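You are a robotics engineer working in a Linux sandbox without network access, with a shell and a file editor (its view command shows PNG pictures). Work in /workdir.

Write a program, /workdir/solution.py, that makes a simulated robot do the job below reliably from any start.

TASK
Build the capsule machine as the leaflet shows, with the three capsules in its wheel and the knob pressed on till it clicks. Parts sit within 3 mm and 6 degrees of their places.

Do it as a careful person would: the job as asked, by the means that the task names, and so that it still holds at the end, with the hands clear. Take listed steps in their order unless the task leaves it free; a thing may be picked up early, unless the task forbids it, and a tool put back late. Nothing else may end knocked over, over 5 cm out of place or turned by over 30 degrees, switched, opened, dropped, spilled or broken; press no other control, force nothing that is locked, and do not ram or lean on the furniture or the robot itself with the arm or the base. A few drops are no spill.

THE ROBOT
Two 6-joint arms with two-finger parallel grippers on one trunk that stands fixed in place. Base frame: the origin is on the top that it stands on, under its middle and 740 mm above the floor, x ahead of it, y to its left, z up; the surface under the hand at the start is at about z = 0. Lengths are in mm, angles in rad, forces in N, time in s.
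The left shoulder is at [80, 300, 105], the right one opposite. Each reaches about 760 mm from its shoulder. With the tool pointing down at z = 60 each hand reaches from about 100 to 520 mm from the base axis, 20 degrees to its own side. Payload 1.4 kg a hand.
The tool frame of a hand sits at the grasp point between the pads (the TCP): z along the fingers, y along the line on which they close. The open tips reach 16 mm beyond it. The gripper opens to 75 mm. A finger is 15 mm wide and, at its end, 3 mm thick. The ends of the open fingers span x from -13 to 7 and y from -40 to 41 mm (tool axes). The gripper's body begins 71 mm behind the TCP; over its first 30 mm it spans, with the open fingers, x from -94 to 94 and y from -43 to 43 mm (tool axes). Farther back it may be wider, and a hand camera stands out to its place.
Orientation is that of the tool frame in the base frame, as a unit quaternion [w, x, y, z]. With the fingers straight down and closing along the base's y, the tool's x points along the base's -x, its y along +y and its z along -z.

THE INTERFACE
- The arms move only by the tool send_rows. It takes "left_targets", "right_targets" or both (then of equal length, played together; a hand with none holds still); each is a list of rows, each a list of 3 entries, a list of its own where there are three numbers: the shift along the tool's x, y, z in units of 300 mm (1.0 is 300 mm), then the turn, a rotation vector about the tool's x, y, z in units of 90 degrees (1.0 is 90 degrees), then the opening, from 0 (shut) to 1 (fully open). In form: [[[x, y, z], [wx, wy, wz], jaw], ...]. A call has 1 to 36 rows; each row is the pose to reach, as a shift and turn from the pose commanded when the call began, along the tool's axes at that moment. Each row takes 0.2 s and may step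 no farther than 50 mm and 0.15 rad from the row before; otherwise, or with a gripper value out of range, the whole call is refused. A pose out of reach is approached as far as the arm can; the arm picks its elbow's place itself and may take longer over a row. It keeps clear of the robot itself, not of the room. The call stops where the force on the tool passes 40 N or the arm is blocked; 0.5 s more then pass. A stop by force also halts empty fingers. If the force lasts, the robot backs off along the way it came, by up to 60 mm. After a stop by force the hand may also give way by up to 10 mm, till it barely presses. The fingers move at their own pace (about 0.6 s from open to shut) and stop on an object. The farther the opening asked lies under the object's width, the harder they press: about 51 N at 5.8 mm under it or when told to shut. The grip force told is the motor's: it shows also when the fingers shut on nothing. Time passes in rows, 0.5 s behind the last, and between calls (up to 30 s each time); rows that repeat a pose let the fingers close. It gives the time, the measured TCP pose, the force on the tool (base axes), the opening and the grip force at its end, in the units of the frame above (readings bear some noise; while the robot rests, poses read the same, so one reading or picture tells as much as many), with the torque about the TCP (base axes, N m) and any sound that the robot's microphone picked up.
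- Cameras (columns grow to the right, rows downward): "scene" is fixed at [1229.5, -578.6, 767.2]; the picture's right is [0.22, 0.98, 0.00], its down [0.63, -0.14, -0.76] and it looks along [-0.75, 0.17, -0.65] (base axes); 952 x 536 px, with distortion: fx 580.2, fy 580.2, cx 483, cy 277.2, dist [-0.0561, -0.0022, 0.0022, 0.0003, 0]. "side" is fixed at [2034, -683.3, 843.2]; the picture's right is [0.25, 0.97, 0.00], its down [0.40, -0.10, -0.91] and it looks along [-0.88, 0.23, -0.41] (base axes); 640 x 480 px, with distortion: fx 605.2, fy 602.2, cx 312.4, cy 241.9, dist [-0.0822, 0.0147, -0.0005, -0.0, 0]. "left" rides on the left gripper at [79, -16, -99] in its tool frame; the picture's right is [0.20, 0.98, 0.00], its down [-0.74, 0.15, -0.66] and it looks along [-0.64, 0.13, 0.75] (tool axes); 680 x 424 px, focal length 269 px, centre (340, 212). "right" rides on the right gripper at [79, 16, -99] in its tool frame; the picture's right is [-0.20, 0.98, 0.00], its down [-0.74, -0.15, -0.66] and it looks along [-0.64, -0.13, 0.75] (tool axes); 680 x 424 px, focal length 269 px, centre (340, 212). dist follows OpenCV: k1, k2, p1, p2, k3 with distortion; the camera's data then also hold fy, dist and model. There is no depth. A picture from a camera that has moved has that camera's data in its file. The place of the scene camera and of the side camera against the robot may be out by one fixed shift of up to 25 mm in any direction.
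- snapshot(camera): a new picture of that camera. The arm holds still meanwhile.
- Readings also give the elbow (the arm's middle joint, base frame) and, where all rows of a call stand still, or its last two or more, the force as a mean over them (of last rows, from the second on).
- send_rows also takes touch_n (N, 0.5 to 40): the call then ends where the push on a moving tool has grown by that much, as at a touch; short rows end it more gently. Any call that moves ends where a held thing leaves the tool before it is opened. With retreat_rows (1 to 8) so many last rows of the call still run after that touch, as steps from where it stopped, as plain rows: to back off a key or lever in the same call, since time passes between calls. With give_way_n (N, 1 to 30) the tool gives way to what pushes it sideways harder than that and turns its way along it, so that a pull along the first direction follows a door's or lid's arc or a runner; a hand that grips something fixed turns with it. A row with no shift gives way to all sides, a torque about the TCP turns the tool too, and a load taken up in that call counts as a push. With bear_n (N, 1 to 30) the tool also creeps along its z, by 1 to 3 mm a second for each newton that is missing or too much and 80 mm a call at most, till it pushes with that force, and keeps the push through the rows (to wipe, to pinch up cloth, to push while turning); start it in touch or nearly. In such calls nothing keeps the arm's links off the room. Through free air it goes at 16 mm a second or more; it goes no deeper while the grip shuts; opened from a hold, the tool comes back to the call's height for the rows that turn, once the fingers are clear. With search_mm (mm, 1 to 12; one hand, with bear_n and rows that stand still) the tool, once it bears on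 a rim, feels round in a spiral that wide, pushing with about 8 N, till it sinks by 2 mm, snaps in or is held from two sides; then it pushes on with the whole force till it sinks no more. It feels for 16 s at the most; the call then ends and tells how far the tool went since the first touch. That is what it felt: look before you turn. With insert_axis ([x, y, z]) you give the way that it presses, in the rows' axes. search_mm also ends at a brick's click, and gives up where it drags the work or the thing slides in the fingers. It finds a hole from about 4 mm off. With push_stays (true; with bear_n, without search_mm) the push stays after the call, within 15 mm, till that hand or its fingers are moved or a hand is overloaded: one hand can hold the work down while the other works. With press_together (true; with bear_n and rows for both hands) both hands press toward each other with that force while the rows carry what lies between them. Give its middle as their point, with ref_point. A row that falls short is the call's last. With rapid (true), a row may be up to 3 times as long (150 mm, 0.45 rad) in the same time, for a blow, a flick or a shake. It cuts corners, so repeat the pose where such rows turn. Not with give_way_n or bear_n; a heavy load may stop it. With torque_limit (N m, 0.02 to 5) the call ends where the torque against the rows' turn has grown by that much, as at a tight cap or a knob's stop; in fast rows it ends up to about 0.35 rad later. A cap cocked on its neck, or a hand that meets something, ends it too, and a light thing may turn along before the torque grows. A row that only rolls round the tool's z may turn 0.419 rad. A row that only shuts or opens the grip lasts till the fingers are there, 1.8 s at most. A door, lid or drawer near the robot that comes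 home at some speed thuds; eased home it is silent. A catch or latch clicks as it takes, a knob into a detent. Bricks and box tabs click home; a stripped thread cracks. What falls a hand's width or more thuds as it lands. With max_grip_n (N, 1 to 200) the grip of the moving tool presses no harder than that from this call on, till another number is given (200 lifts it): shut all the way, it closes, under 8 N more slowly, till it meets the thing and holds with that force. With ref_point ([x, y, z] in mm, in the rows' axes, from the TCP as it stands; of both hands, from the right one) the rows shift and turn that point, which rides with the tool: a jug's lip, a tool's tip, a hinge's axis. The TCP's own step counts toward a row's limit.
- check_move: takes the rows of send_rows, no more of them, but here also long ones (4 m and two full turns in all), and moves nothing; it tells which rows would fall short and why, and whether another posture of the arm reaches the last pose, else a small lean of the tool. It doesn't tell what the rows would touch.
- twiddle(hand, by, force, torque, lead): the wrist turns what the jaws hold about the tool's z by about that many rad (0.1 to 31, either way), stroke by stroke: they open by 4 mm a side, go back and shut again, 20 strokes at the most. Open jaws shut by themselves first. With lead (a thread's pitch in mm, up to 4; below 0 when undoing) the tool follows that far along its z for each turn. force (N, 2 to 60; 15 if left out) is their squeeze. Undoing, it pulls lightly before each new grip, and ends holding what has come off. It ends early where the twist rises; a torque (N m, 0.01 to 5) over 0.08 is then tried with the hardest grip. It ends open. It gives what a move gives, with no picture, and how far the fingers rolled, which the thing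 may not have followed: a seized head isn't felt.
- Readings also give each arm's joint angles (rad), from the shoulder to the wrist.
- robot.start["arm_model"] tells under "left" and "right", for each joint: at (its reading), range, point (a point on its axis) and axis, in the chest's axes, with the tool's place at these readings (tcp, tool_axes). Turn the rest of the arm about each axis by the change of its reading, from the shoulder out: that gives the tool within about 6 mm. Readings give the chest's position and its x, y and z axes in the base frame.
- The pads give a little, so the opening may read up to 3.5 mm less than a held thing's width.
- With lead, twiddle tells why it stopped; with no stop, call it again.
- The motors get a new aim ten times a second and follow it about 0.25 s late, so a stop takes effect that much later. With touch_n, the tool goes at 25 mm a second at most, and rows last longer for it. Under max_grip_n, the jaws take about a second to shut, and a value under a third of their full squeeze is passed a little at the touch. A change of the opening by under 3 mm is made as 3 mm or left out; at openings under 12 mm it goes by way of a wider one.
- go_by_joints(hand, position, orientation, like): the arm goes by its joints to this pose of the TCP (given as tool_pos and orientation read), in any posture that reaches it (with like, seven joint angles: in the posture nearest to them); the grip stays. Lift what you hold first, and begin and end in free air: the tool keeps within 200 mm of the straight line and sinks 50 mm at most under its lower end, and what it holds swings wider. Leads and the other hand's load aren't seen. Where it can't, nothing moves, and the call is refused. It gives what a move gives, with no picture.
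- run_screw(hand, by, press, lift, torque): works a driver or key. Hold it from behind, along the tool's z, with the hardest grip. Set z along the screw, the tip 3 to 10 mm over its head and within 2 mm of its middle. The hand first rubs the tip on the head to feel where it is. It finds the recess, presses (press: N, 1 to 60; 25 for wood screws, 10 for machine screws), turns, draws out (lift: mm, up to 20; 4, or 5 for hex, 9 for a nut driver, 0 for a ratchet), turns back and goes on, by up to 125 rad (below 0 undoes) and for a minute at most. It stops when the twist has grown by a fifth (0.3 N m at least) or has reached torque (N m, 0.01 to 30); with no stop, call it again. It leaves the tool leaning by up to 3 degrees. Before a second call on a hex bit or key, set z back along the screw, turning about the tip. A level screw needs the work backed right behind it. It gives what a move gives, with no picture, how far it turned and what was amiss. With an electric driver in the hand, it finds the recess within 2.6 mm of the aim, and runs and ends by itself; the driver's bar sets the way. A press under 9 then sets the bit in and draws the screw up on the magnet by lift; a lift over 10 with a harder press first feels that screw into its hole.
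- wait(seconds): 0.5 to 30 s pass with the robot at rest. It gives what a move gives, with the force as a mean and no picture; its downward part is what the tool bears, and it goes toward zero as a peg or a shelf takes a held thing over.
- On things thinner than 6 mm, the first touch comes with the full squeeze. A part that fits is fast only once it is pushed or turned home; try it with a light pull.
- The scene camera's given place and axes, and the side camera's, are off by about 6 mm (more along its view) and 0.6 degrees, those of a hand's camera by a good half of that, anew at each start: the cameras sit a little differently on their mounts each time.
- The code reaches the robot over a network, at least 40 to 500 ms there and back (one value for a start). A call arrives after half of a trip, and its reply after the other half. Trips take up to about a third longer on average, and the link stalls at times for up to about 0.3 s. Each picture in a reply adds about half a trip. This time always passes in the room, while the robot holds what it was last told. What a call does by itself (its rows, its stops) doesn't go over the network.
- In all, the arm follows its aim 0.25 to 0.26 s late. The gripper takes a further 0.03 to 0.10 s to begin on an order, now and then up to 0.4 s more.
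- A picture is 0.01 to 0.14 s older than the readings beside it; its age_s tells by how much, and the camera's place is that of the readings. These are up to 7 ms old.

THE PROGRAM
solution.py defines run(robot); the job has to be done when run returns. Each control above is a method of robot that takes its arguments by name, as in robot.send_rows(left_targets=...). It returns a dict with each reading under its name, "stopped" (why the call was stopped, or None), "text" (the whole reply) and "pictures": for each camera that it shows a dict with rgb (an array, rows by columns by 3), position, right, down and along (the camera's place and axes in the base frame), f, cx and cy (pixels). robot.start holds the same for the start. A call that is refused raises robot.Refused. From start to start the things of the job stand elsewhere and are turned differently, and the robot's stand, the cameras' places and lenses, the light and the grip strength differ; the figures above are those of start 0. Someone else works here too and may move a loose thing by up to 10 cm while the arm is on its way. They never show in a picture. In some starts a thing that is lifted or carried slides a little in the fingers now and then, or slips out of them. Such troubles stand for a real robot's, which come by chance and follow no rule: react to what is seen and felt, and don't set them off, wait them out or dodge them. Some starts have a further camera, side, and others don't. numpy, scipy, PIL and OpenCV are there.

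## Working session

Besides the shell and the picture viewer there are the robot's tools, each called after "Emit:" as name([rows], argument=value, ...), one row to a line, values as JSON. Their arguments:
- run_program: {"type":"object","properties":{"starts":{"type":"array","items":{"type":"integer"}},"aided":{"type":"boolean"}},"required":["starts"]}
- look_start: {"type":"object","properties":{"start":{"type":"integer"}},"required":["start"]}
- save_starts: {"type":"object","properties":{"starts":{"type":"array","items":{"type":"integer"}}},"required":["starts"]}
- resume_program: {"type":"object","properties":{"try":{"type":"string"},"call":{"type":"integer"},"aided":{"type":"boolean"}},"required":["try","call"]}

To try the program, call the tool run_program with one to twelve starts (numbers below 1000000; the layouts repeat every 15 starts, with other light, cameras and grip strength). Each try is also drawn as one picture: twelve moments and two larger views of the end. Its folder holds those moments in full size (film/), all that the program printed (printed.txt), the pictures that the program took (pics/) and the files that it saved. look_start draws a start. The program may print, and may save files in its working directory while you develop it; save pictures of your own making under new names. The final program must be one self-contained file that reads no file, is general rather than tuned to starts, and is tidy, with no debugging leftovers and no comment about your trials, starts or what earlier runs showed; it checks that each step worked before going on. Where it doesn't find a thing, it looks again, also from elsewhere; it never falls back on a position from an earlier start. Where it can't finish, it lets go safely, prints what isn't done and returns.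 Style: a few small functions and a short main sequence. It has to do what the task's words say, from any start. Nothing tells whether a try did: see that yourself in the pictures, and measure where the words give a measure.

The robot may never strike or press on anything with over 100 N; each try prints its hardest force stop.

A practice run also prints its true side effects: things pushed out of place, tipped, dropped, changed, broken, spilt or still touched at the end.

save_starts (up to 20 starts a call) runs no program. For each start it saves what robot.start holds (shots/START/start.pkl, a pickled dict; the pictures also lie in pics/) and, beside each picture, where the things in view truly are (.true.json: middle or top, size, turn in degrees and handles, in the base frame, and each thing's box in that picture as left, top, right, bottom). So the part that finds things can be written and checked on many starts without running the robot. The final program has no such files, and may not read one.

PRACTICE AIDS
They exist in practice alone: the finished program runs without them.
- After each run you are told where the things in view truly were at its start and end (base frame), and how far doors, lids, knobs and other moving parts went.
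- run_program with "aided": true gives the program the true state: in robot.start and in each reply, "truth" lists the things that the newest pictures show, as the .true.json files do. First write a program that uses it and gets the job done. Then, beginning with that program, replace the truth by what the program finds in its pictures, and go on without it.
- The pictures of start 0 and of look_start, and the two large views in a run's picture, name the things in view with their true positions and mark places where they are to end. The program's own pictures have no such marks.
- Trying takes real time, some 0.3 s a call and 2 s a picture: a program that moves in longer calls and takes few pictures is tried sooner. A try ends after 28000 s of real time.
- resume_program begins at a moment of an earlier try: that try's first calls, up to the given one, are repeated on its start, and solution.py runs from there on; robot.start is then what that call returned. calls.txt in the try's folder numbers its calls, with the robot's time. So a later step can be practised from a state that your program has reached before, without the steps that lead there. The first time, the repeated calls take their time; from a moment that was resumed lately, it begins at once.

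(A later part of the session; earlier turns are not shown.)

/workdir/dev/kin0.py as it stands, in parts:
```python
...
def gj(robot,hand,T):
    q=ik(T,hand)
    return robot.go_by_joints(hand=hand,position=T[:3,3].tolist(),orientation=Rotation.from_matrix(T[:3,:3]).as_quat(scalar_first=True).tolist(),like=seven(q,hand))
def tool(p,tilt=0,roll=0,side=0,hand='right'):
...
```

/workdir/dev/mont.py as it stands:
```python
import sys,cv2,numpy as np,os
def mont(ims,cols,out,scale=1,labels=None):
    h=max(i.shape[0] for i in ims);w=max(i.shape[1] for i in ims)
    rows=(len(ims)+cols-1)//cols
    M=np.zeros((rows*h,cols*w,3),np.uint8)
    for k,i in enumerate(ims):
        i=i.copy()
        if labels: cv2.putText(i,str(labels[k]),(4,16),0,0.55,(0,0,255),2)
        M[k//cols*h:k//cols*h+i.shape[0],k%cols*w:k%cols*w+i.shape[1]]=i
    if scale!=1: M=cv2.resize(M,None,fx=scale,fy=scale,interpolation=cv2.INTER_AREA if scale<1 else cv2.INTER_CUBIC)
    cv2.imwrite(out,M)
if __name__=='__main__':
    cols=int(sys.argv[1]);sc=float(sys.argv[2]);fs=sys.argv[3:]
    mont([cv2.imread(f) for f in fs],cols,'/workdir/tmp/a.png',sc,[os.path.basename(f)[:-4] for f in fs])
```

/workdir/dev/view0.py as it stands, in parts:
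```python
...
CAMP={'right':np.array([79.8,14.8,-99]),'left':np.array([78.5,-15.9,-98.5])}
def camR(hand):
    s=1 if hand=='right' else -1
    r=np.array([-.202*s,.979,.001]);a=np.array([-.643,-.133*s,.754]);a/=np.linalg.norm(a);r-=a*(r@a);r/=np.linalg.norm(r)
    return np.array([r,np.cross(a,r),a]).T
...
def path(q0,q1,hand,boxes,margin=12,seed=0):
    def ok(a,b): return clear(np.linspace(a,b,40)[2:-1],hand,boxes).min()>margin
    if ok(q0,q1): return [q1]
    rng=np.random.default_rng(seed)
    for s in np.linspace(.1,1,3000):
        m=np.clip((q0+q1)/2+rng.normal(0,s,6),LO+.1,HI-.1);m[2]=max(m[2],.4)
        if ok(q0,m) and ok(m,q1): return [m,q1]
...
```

View /workdir/tmp/a.png

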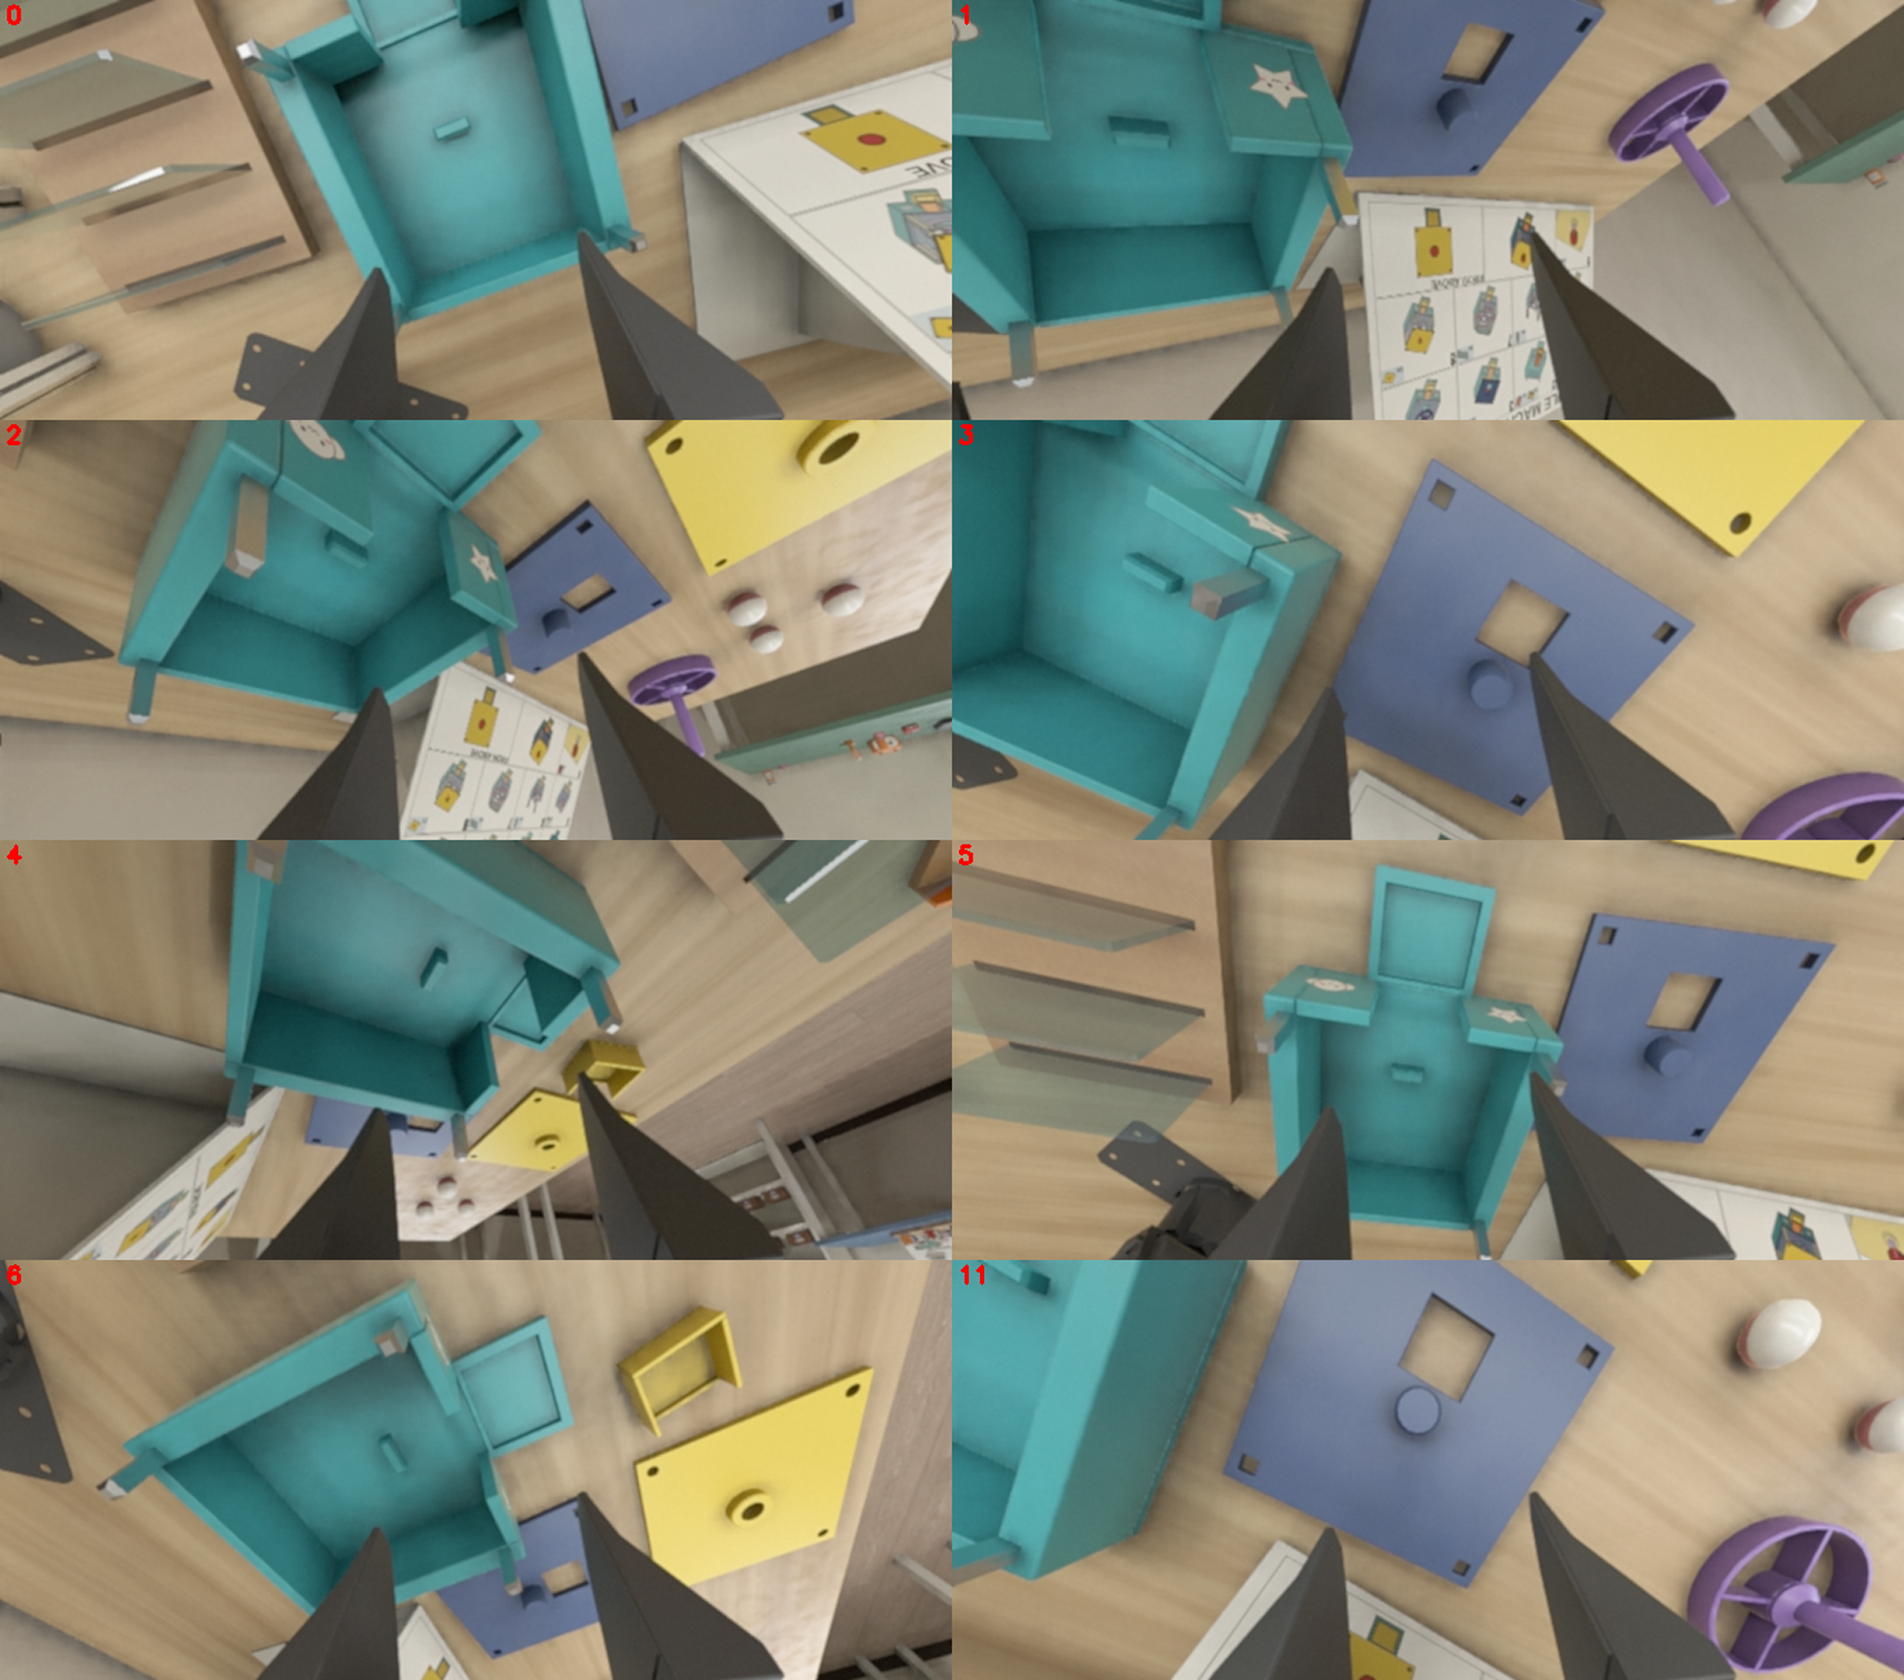

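```bash
cd /workdir; cat > dev/crops.py <<'EOF'
import sys,pickle,cv2,numpy as np
from mont import mont
L=pickle.load(open(sys.argv[1],'rb'));cols=int(sys.argv[2]);sc=float(sys.argv[3]);w=int(sys.argv[4]);h=int(sys.argv[5]);ks=[int(a) for a in sys.argv[6:]]
mont([cv2.resize((255*(L[k][4]['rgb'][:h,340-w//2:340+w//2,::-1]/255.)**.8).astype(np.uint8),None,fx=sc,fy=sc,interpolation=cv2.INTER_CUBIC) for k in ks],cols,'/workdir/tmp/a.png',1,ks)
EOF
python3 dev/crops.py runs/004_start9/log.pkl 4 1.7 280 250 7 8 9 10 20 21 22 23 24 25 26 27 13 14 15 28
```

```text
(no output)
```

View /workdir/tmp/a.png

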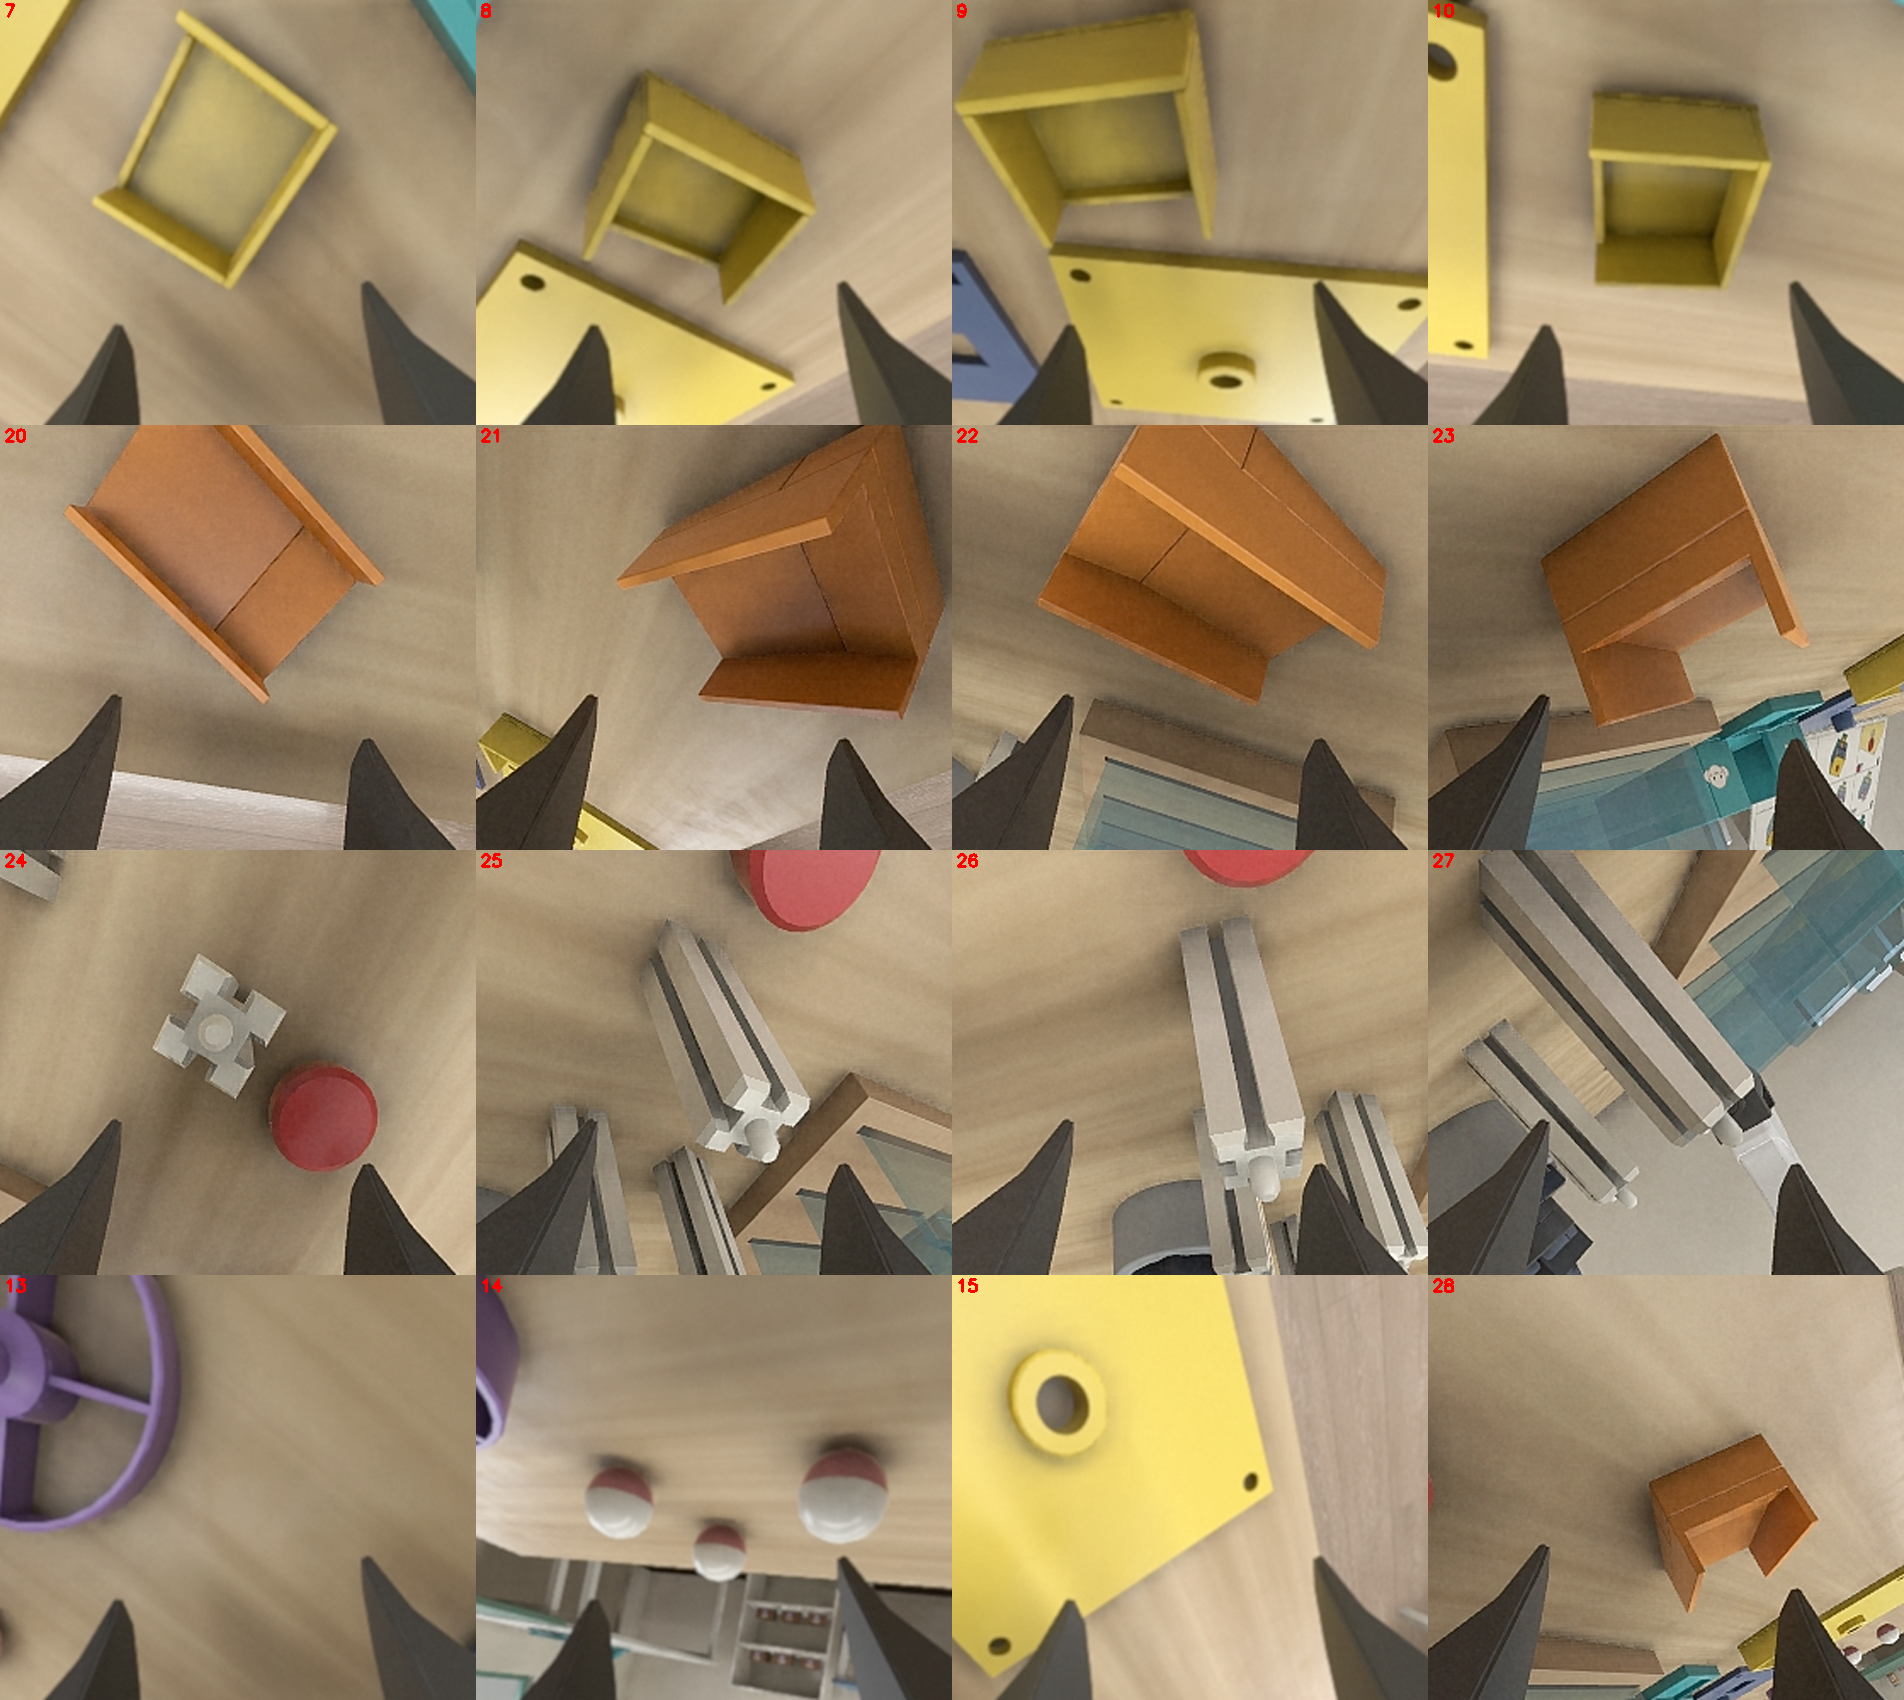

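```bash
cd /workdir; python3 - <<'EOF'
import pickle,cv2,numpy as np,sys
sys.path.insert(0,'dev')
from mont import mont
L=pickle.load(open('runs/004_start9/log.pkl','rb'))
g=lambda k,gm:(255*(L[k][4]['rgb'][:290,110:570,::-1]/255.)**gm).astype(np.uint8)
ks=[29,31,33,35,37,17,18,19,16]
mont([cv2.rotate(g(k,.55 if k>20 else .9),cv2.ROTATE_180) for k in ks],3,'tmp/a.png',1.4,ks)
EOF
```

```text
(no output)
```

View /workdir/tmp/a.png

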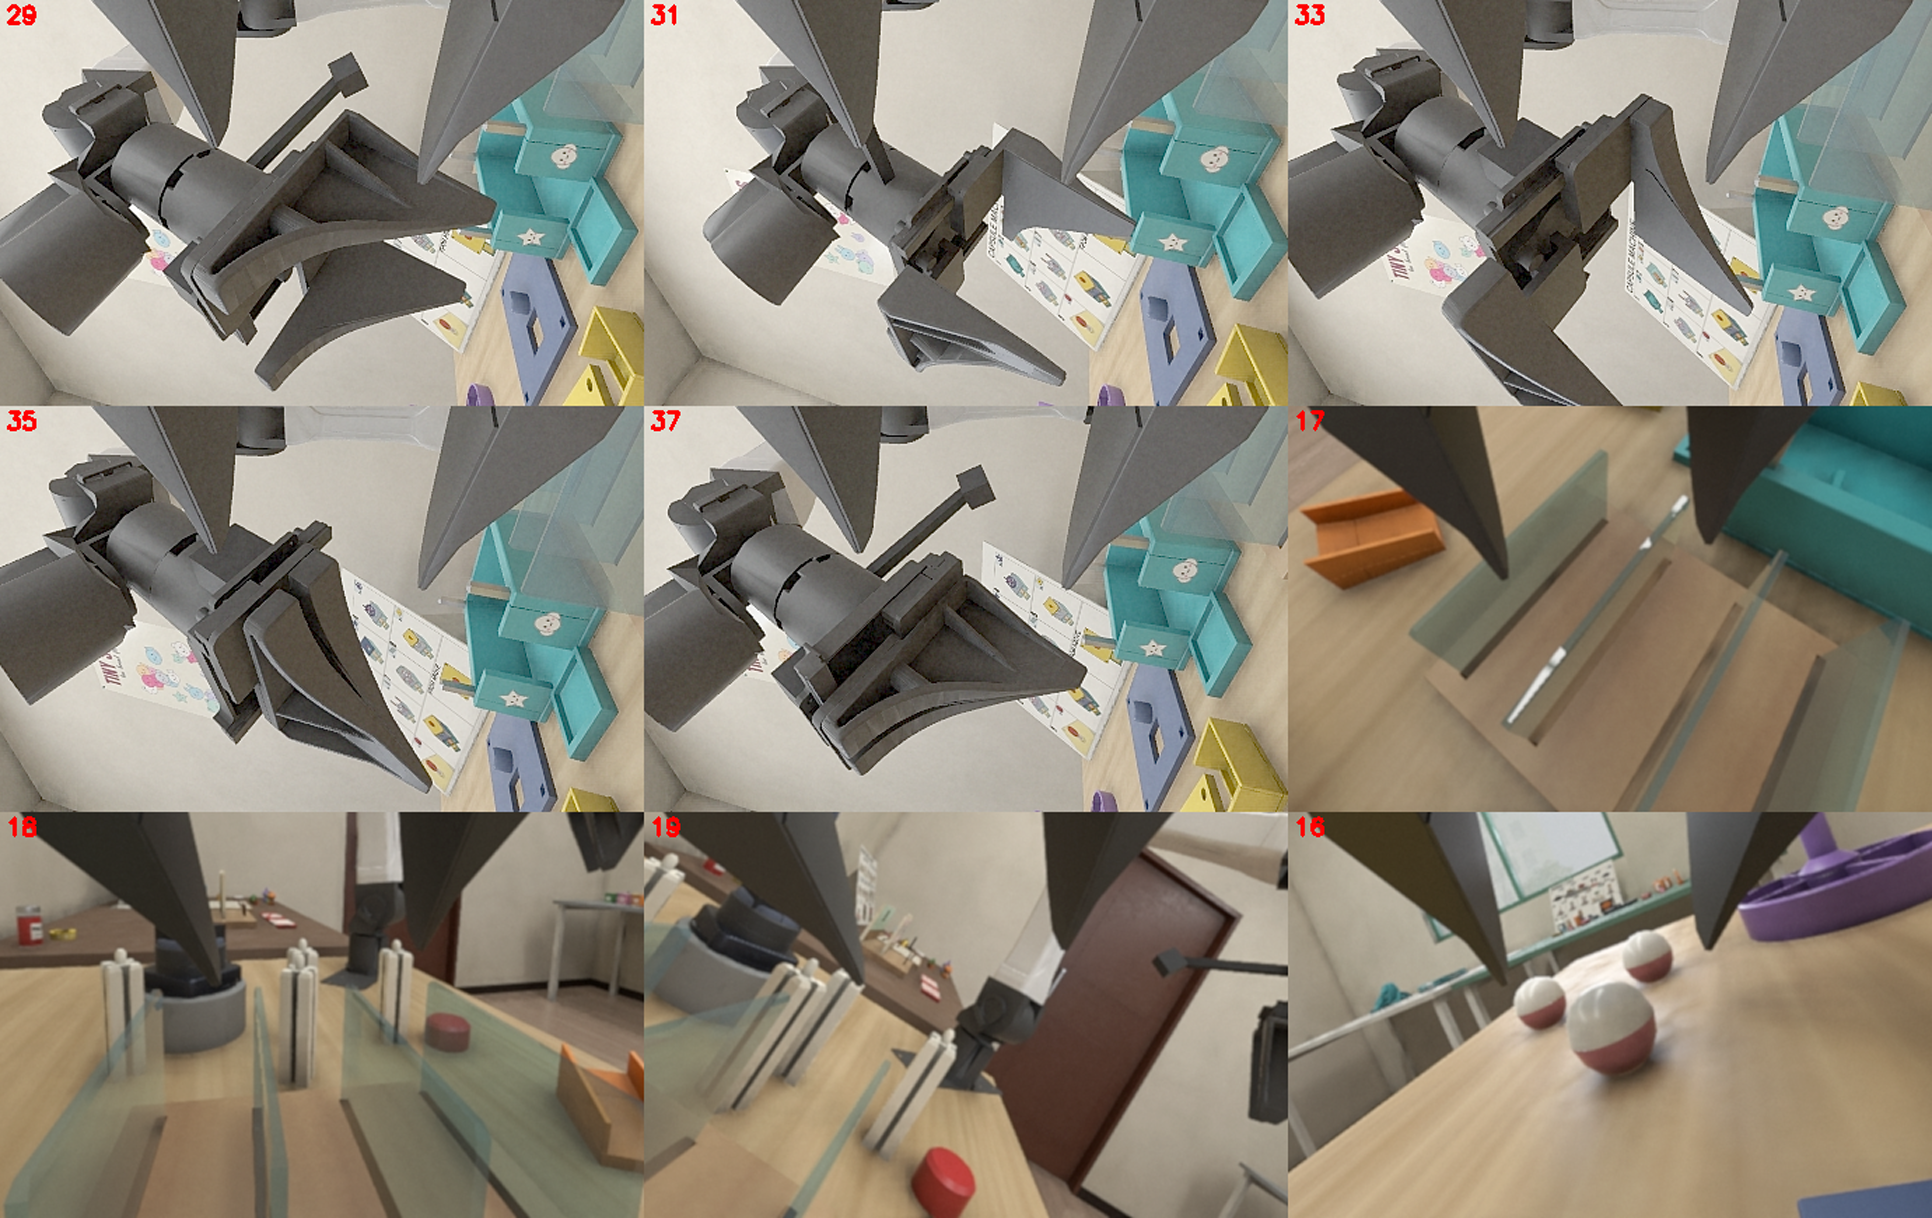

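```bash
cd /workdir; python3 - <<'EOF'
import pickle,cv2,numpy as np,sys
sys.path.insert(0,'dev')
ims=[]
for s in [0,1,2,4,5,6,7,8,9,10,11,12,13,14]:
    d=pickle.load(open(f'shots/{s}/start.pkl','rb'))
    im=d['pictures']['left']['rgb'];ims.append(im)
    g=im.astype(float).mean(2);m=g<0.55*np.median(g[100:150])
    out=[]
    for x0,x1 in((220,300),(380,450)):
        ys,xs=np.nonzero(m[120:260,x0:x1]);k=ys<=ys.min()+1;out+= [round(xs[k].mean()+x0,1),ys.min()+120]
    print(s,out)
L=pickle.load(open('runs/004_start9/log.pkl','rb'))
im=L[24][4]['rgb'][140:,60:580,::-1]
im=cv2.resize((255*(im/255.)**.55).astype(np.uint8),None,fx=3,fy=3,interpolation=cv2.INTER_CUBIC)
for x in range(100,580,50): cv2.line(im,((x-60)*3+1,0),((x-60)*3+1,12),(0,0,255));cv2.putText(im,str(x),((x-60)*3,26),0,.5,(0,0,255))
for y in range(150,424,50): cv2.line(im,(0,(y-140)*3+1),(12,(y-140)*3+1),(0,0,255));cv2.putText(im,str(y),(14,(y-140)*3+5),0,.5,(0,0,255))
cv2.imwrite('tmp/a.png',im)
EOF
```

```text
0 [np.float64(253.8), np.int64(161), np.float64(410.3), np.int64(189)]
1 [np.float64(261.1), np.int64(165), np.float64(416.5), np.int64(193)]
2 [np.float64(253.0), np.int64(155), np.float64(408.7), np.int64(184)]
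4 [np.float64(265.5), np.int64(160), np.float64(419.6), np.int64(187)]
5 [np.float64(269.0), np.int64(162), np.float64(415.7), np.int64(188)]
6 [np.float64(266.3), np.int64(157), np.float64(421.5), np.int64(185)]
7 [np.float64(262.0), np.int64(174), np.float64(407.3), np.int64(199)]
8 [np.float64(253.1), np.int64(160), np.float64(411.5), np.int64(187)]
9 [np.float64(266.8), np.int64(159), np.float64(415.7), np.int64(184)]
10 [np.float64(264.3), np.int64(162), np.float64(417.0), np.int64(189)]
11 [np.float64(257.3), np.int64(151), np.float64(411.3), np.int64(179)]
12 [np.float64(263.0), np.int64(167), np.float64(410.8), np.int64(193)]
13 [np.float64(267.0), np.int64(163), np.float64(420.7), np.int64(190)]
14 [np.float64(252.1), np.int64(164), np.float64(408.5), np.int64(192)]
```

View /workdir/tmp/a.png

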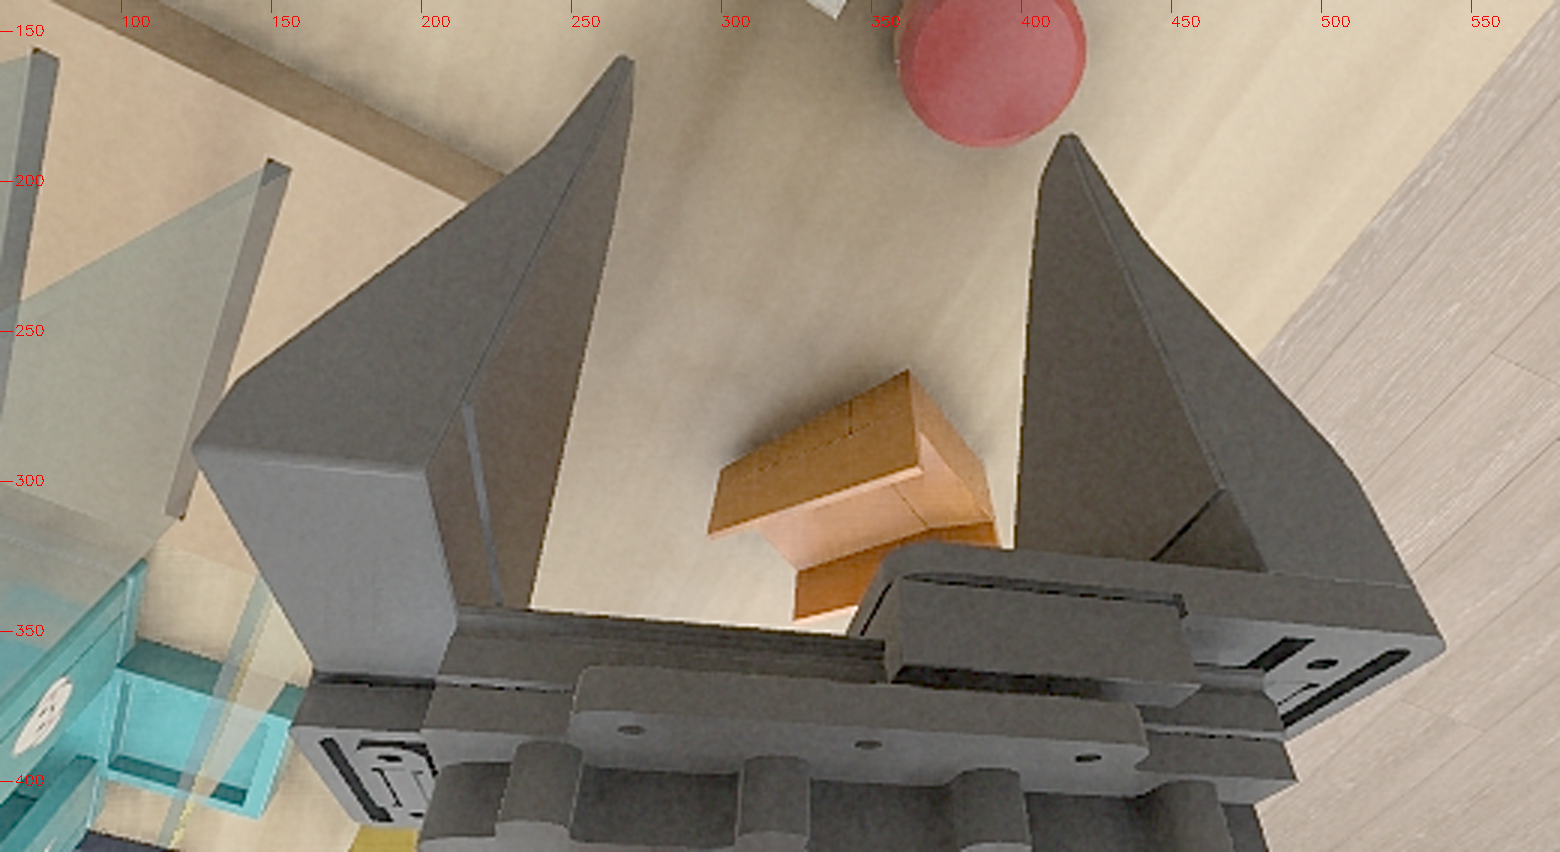

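```bash
cd /workdir/dev; python3 - <<'EOF'
exec(open('kin0.py').read());exec(open('view0.py').read())
R=camR('left');c0=CAMP['left']
def ray(u): return R@np.array([(u[0]-340)/268.9,(u[1]-212)/268.9,1])
def ony(u,y,c): d=ray(u);return c+d*(y-c[1])/d[1]
def onx(u,x,c): d=ray(u);return c+d*(x-c[0])/d[0]
print('mean tips',ony((260.5,161.5),-38.5,c0),ony((414,188.5),38.5,c0))
from scipy.optimize import least_squares
def proj(P,c): v=(P-c)@R;return v[:2]/v[2]*268.9+[340,212]
s=least_squares(lambda p:np.r_[proj(np.array([p[0],-38.7+p[2],p[1]]),c0)-(260.5,161.5),proj(np.array([p[0],38.7+p[2],p[1]]),c0)-(414,188.5)],[0,16,0]);print(s.x,s.fun)
x,z,y=s.x
s=least_squares(lambda c:np.r_[proj(np.array([x,-38.7,z]),c)-(267,159),proj(np.array([x,38.7,z]),c)-(416,184)],c0);c=s.x;print(c,s.fun)
for u in [(270,160),(216,275),(202,297),(211,343),(226,341),(269,195),(236,342)]: print('in-',u,ony(u,-37.5,c))
for u in [(413,185),(467,302),(481,330),(406,199),(398,322),(444,327)]: print('in+',u,ony(u,37.5,c))
for u,x in [((240,190),5),((139,267),10),((124,289),11),((443,222),5),((509,294),10),((529,333),11),((541,355),11)]: print('out',u,onx(u,x,c))
EOF
```

```text
mean tips [  9.64 -38.5    8.56] [ 5.42 38.5  14.96]
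[ 6.35 13.59 -0.87] [-0.01  0.08  0.02 -0.09]
[  78.92  -17.24 -103.01] [ 0.11 -0.63 -0.12  0.68]
in- (270, 160) [  4.92 -37.5   14.86]
in- (216, 275) [ 13.71 -37.5  -59.98]
in- (202, 297) [ 17.04 -37.5  -68.53]
in- (211, 343) [ -6.12 -37.5  -69.46]
in- (226, 341) [-26.27 -37.5  -60.38]
in- (269, 195) [-18.5  -37.5   16.24]
in- (236, 342) [-48.37 -37.5  -51.49]
in+ (413, 185) [ 5.57 37.5  14.04]
in+ (467, 302) [ 11.67  37.5  -57.78]
in+ (481, 330) [ 12.89  37.5  -67.27]
in+ (406, 199) [-4.49 37.5  14.53]
in+ (398, 322) [-42.36  37.5  -37.69]
in+ (444, 327) [ -4.58  37.5  -58.12]
out (240, 190) [  5.   -44.6  -12.28]
out (139, 267) [ 10.   -58.6  -57.85]
out (124, 289) [ 11.   -57.94 -65.23]
out (443, 222) [  5.    46.82 -12.03]
out (509, 294) [ 10.    56.73 -51.48]
out (529, 333) [ 11.    55.35 -65.6 ]
out (541, 355) [ 11.    55.45 -71.9 ]
```

```bash
cd /workdir/dev; cat > geo.py <<'EOF'
import numpy as np, cv2
from scipy.spatial import ConvexHull
from scipy.spatial.transform import Rotation

def box(x0,x1,y0,y1,z0,z1):
    return np.array([[x,y,z] for x in(x0,x1) for y in(y0,y1) for z in(z0,z1)],float)
def lathe(profile,x=0,y=0,n=32,phase=0):
    a=(np.arange(n)+phase)*2*np.pi/n
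    return np.array([[x+r*np.cos(t),y+r*np.sin(t),z] for r,z in profile for t in a])
def square(profile,x=0,y=0):
    return np.array([[x+a*r,y+b*r,z] for r,z in profile for a in(-1,1) for b in(-1,1)],float)
def turned(P,k):
    c,s=np.cos(k*np.pi/2),np.sin(k*np.pi/2);return P@np.array([[c,s,0],[-s,c,0],[0,0,1]])

class Shape:
    def __init__(self,solids,cuts=(),colour=None,step=2.0):
        self.colour=colour;self.planes=[];E=[];off=0;self.ns=len(solids)
        for V in list(solids)+list(cuts):
            h=ConvexHull(V);eq=h.equations
            self.planes.append(eq[np.unique(np.round(eq,4)+0.0,axis=0,return_index=True)[1]])
            for i,(tri,nb) in enumerate(zip(h.simplices,h.neighbors)):
                for k in range(3):
                    c=eq[i,:3]@eq[nb[k],:3]
                    if nb[k]>i and c<0.99995:
                        a,b=tri[(k+1)%3],tri[(k+2)%3];L=np.linalg.norm(V[a]-V[b]);n=max(1,int(L/step))
                        E+=[[a+off,b+off,(j+.5)/n,c>0.87,L/n,*eq[i,:3],*eq[nb[k],:3]] for j in range(n)]
            off+=len(V)
        E=np.array(E);self.V=np.vstack(list(solids)+list(cuts));self.a,self.b=E[:,0].astype(int),E[:,1].astype(int);self.t=E[:,2:3]
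        self.P=self.V[self.a]*(1-self.t)+self.V[self.b]*self.t
        d=self.V[self.b]-self.V[self.a];self.D=d/np.linalg.norm(d,axis=1)[:,None]
        self.soft,self.len,self.n1,self.n2=E[:,3]>0,E[:,4],E[:,5:8],E[:,8:11]
        self.balls=[((V.min(0)+V.max(0))/2,np.linalg.norm(np.ptp(V,axis=0))/2+.01) for V in list(solids)+list(cuts)]
    def cast(self,o,D):
        best=np.full(len(D),np.inf);N=np.zeros((len(D),3))
        def span(eq,D):
            den=D@eq[:,:3].T;t=-(eq[:,:3]@o+eq[:,3])/np.where(np.abs(den)<1e-9,1e-9,den)
            ti=np.where(den<=-1e-9,t,-1e9);to=np.where(den>-1e-9,t,1e9)
            i,j=ti.argmax(1),to.argmin(1);r=np.arange(len(D))
            return ti[r,i],to[r,j],eq[i,:3],eq[j,:3]
        for eq,(c,rad) in zip(self.planes[:self.ns],self.balls):
            s=D@(c-o);k=np.nonzero((c-o)@(c-o)-s*s<rad*rad)[0]
            if not len(k): continue
            t0,t1,n0,_=span(eq,D[k]);m=(t0<t1)&(t0>0);k,t0,t1,n0=k[m],t0[m],t1[m],n0[m]
            if not len(k): continue
            for cq in self.planes[self.ns:]:
                c0,c1,_,nc=span(cq,D[k]);m=(c0<=t0)&(t0<c1)
                t0[m]=c1[m];n0[m]=-nc[m]
            m=(t0<t1)&(t0<best[k]);best[k[m]]=t0[m];N[k[m]]=n0[m]
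        return best,N

def project(pic,Pc):
    x=Pc[...,:2]/np.maximum(Pc[...,2:],1e-3)
    if pic.get('dist') is not None:
        k1,k2,p1,p2,k3=pic['dist'];r2=np.minimum((x*x).sum(-1,keepdims=True),1.5);xy=x[...,:1]*x[...,1:]
        x=x*(1+k1*r2+k2*r2**2+k3*r2**3)+np.concatenate([2*p1*xy+p2*(r2+2*x[...,:1]**2),p1*(r2+2*x[...,1:]**2)+2*p2*xy],-1)
    return x*[pic['f'],pic.get('fy',pic['f'])]+[pic['cx']-PIXOFF,pic['cy']-PIXOFF]
PIXOFF=0.5
def campose(pic):
    T=np.eye(4);T[:3,:3]=Rotation.from_matrix(np.array([pic['right'],pic['down'],pic['along']]).T).as_matrix();T[:3,3]=pic['position'];return T
def apply(T,P): return P@T[:3,:3].T+T[:3,3]
def unit(v): return v/np.linalg.norm(v,axis=-1,keepdims=True)
def cast_all(bodies,D):
    best=np.full(len(D),np.inf);N=np.zeros((len(D),3));who=np.full(len(D),-1)
    for i,(S,T) in enumerate(bodies):
        t,n=S.cast(-T[:3,3]@T[:3,:3],D@T[:3,:3]);m=t<best
        best[m]=t[m];N[m]=n[m]@T[:3,:3].T;who[m]=i
    return best,N,who
def visible_edges(pic,bodies,i,px=3.0,seed=0):
    """bodies: (shape, pose in camera frame)"""
    S,T=bodies[i];P=apply(T,S.P);V=unit(P);H,W=pic['rgb'].shape[:2]
    f1=(S.n1@T[:3,:3].T*V).sum(1);f2=(S.n2@T[:3,:3].T*V).sum(1)
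    u=project(pic,P);du=project(pic,P+.1*S.D@T[:3,:3].T)-u;L=np.linalg.norm(du,axis=1)*10
    ok=(P[:,2]>20)&(~S.soft|(f1*f2<0))&(u[:,0]>3)&(u[:,0]<W-4)&(u[:,1]>3)&(u[:,1]<H-4)&(L>.25*pic['f']/P[:,2])
    ok&=(np.arange(len(P))*0.618034+seed)%1<L*S.len/px
    k=np.nonzero(ok)[0]
    if not len(k): return k,np.zeros((0,2)),np.zeros((0,2),int),np.zeros((0,2,3))
    tn=unit(du[k]);nrm=np.stack([tn[:,1],-tn[:,0]],1)
    x=P[k]/P[k,2:];o=np.c_[nrm,np.zeros(len(k))]*1.2/pic['f']
    t,N,who=cast_all(bodies,unit(np.vstack([x,x-o,x+o])));n=len(k)
    t=t.reshape(3,n);N=N.reshape(3,n,3);who=who.reshape(3,n)
    d=np.linalg.norm(P[k],axis=1)
    real=(who[1]!=who[2])|((N[1]*N[2]).sum(1)<0.85)
    near=((who[1]==i)&(np.abs(t[1]-d)<8*d/pic['f']+1))|((who[2]==i)&(np.abs(t[2]-d)<8*d/pic['f']+1))
    m=(t[0]>d-0.4)&real&near
    return k[m],nrm[m],who[1:,m].T,N[1:,m].transpose(1,0,2)
EOF
cat > models.py <<'EOF'
from geo import *
CORN=[(-1,-1),(1,-1),(1,1),(-1,1)]
DIM=dict(
 housing=dict(H=72,sw=18,bw=7,fw=7,fl=4,op=27,peg=4,pc=68,pt=2,pz=103,tx=32,ti=28,th=9,ty0=-135,ty1=-84,ty2=-79,tf=4,rx=11,ry0=-33,ry1=-27,rz=11,top=108),
 deck=dict(t=6,h=5,pc=68,r=10,r2=9,zc=26,hx=19,hy0=-53,hy1=-15),
 lid=dict(t=6,h=4.5,pc=68,r=16,ri=9,z=16),
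 wheel=dict(R=55.5,Ri=52,h=20,sp=1.5,hs=20,hub=16,hh=28,sr=7.5,s2=6,sz=114),
 cup=dict(w=3,fl=3,low=9,lw=3),
 ramp=dict(w=3,z0=10,z1=26,zk=17,yk=-12,h0=26,h1=40),
 post=dict(g=2.7,gd=4.5,h=82,fz=77,fg=4.5,r=3.5,r2=2.2,pz=91),
 knob=dict(r=18,h=20,r2=16.5,z=18),
 capsule=dict(r=16,z=15),
 pane=dict(t=2),
 finger=dict(x0=6,x1=-6,z0=15,t0=2.5,x2=8.5,z2=-12,t2=8,x3=13,z3=-56,t3=20,x4=14.5,z4=-68,b2=-25,b3=-55,bz=-56))
def build(name,d):
    class _: pass
    p=_();p.__dict__.update(d)
    if name=='housing':
        S=[box(-79,79,-79,79,0,p.fl),box(-79,79,79-p.bw,79,0,p.H),box(-p.rx,p.rx,p.ry0,p.ry1,0,p.rz),box(-p.tx,p.tx,-139,p.ty2,0,p.th)]
        for s in(-1,1): S+=[box(s*79,s*(79-p.sw),-79,79,0,p.H),box(s*79,s*p.op,-79,-79+p.fw,0,p.H)]
        return S,[box(-p.ti,p.ti,p.ty0,p.ty1,p.tf,20)]
    if name=='pegs': return [square([(p.peg,p.H),(p.peg,p.pz),(p.pt,p.top)],a*p.pc,b*p.pc) for a,b in CORN],[]
    if name=='deck':
        return [box(-79,79,-79,79,0,p.t),lathe([(p.r,0),(p.r,p.zc),(p.r2,28)])],[square([(p.h,-1),(p.h,p.t+.01)],a*p.pc,b*p.pc) for a,b in CORN]+[box(-p.hx,p.hx,p.hy0,p.hy1,-1,p.t+.01)]
    if name=='lid':
        return [box(-79,79,-79,79,0,p.t),lathe([(p.r,p.t),(p.r,p.z)])],[lathe([(p.h,-1),(p.h,p.t+.01)],a*p.pc,b*p.pc,16) for a,b in CORN]+[lathe([(p.ri,-1),(p.ri,p.z+.01)])]
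    if name=='wheel':
        S=[]
        n=40
        for k in range(n):
            S.append(np.array([[r*np.cos(a),r*np.sin(a),z] for r in(p.R,p.Ri) for a in(k*2*np.pi/n,(k+1)*2*np.pi/n) for z in(0,p.h)]))
        return S+[turned(box(0,p.Ri+1,-p.sp,p.sp,0,p.hs),k) for k in range(4)]+[lathe([(p.hub,0),(p.hub,p.hh)]),lathe([(p.sr,p.hh),(p.sr,p.sz),(p.s2,118)],n=24)],[]
    if name=='cup':
        return [box(-27,27,-24,24,0,p.fl),box(-27,27,-24,-24+p.w,0,28),box(-27,27,24-p.lw,24,0,p.low)]+[box(s*27,s*(27-p.w),-24,24,0,28) for s in(-1,1)],[]
    if name=='ramp':
        ext=lambda x0,x1,yz:np.array([[x,y,z] for x in(x0,x1) for y,z in yz],float)
        return [ext(-22,22,[(-34,0),(-34,p.z0),(p.yk,p.zk),(p.yk,0)]),ext(-22,22,[(34,0),(34,p.z1),(p.yk,p.zk),(p.yk,0)])]+[ext(s*22,s*(22-p.w),[(-34,0),(-34,p.h0),(34,p.h1),(34,0)]) for s in(-1,1)],[]
    if name=='post':
        c=np.array([[x,y,z] for g,z in((p.g,0),(p.g,p.fz),(p.fg,p.h)) for x in(g,11) for y in(g,11)],float)
        return [turned(c,k) for k in range(4)]+[square([(11-p.gd,0),(11-p.gd,p.h)]),lathe([(p.r,p.h),(p.r,p.pz),(p.r2,94)],n=16)],[]
    if name=='knob': return [lathe([(p.r,0),(p.r,p.z),(p.r2,p.h)])],[]
    if name=='capsule': return [lathe([(p.r*np.sin(a),p.z-p.r*np.cos(a)) for a in np.linspace(.36,np.pi-.1,13)],n=24)],[]
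    if name=='pane': return [box(-61,61,-p.t,p.t,0,83)],[]
    if name=='finger':
        L=[(p.x0,p.x1,p.z0,p.t0),(p.x2,p.b2,p.z2,p.t2),(p.x3,p.b3,p.z3,p.t3),(p.x4,-94,p.z4,p.t3)]
        return [np.array([[x,y,z] for x0,x1,z,t in L[i:i+2] for x in(x0,x1) for y in(0,t)],float) for i in range(3)],[]
COL=dict(housing='teal',pegs=None,deck='blue',lid='yellow',wheel='purple',cup='yellow',ramp='orange',post='white',knob='red',capsule=None,pane=None,finger='dark')
def dims(n): return DIM['housing' if n=='pegs' else n]
def shape(n): return Shape(*build(n,dims(n)),colour=COL[n],step=1.5)
EOF
python3 - <<'EOF'
import pickle,cv2,numpy as np
# colour scatter (log chroma) of the true parts in the scene pictures
import json
from geo import *
out=np.zeros((900,1500,3),np.uint8)
for s in [0,1,2,4,5,6,7,8,9,10,11,12,13,14]:
    d=pickle.load(open(f'../shots/{s}/start.pkl','rb'))
    for j,c in enumerate(['scene','right']):
        im=cv2.GaussianBlur(d['pictures'][c]['rgb'],(0,0),1).astype(float)
        if c=='scene':
            px=np.vstack([im[t['box'][1]:t['box'][3],t['box'][0]:t['box'][2]].reshape(-1,3) for t in json.load(open(f'../shots/{s}/pics/000_scene.true.json'))['things']])
        else: px=im[:300:2,::2].reshape(-1,3)
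        l=np.log(px+8);x=(l[:,0]-l[:,1])*220+330+750*j;y=(l[:,2]-l[:,1])*220+520
        m=(x>0)&(x<1499)&(y>0)&(y<899)
        out[y[m].astype(int),x[m].astype(int)]=px[m][:,::-1]
for j in(0,1):
  for v in np.arange(-1.5,1.6,.5):
    cv2.line(out,(int(v*220+330+750*j),0),(int(v*220+330+750*j),899),(60,60,60) if v else (130,130,130));cv2.line(out,(0,int(v*220+520)),(1499,int(v*220+520)),(60,60,60) if v else (130,130,130))
cv2.imwrite('../tmp/a.png',out[50:780])
EOF
```

```text
Traceback (most recent call last):
  File "<stdin>", line 11, in <module>
KeyError: 'box'
```

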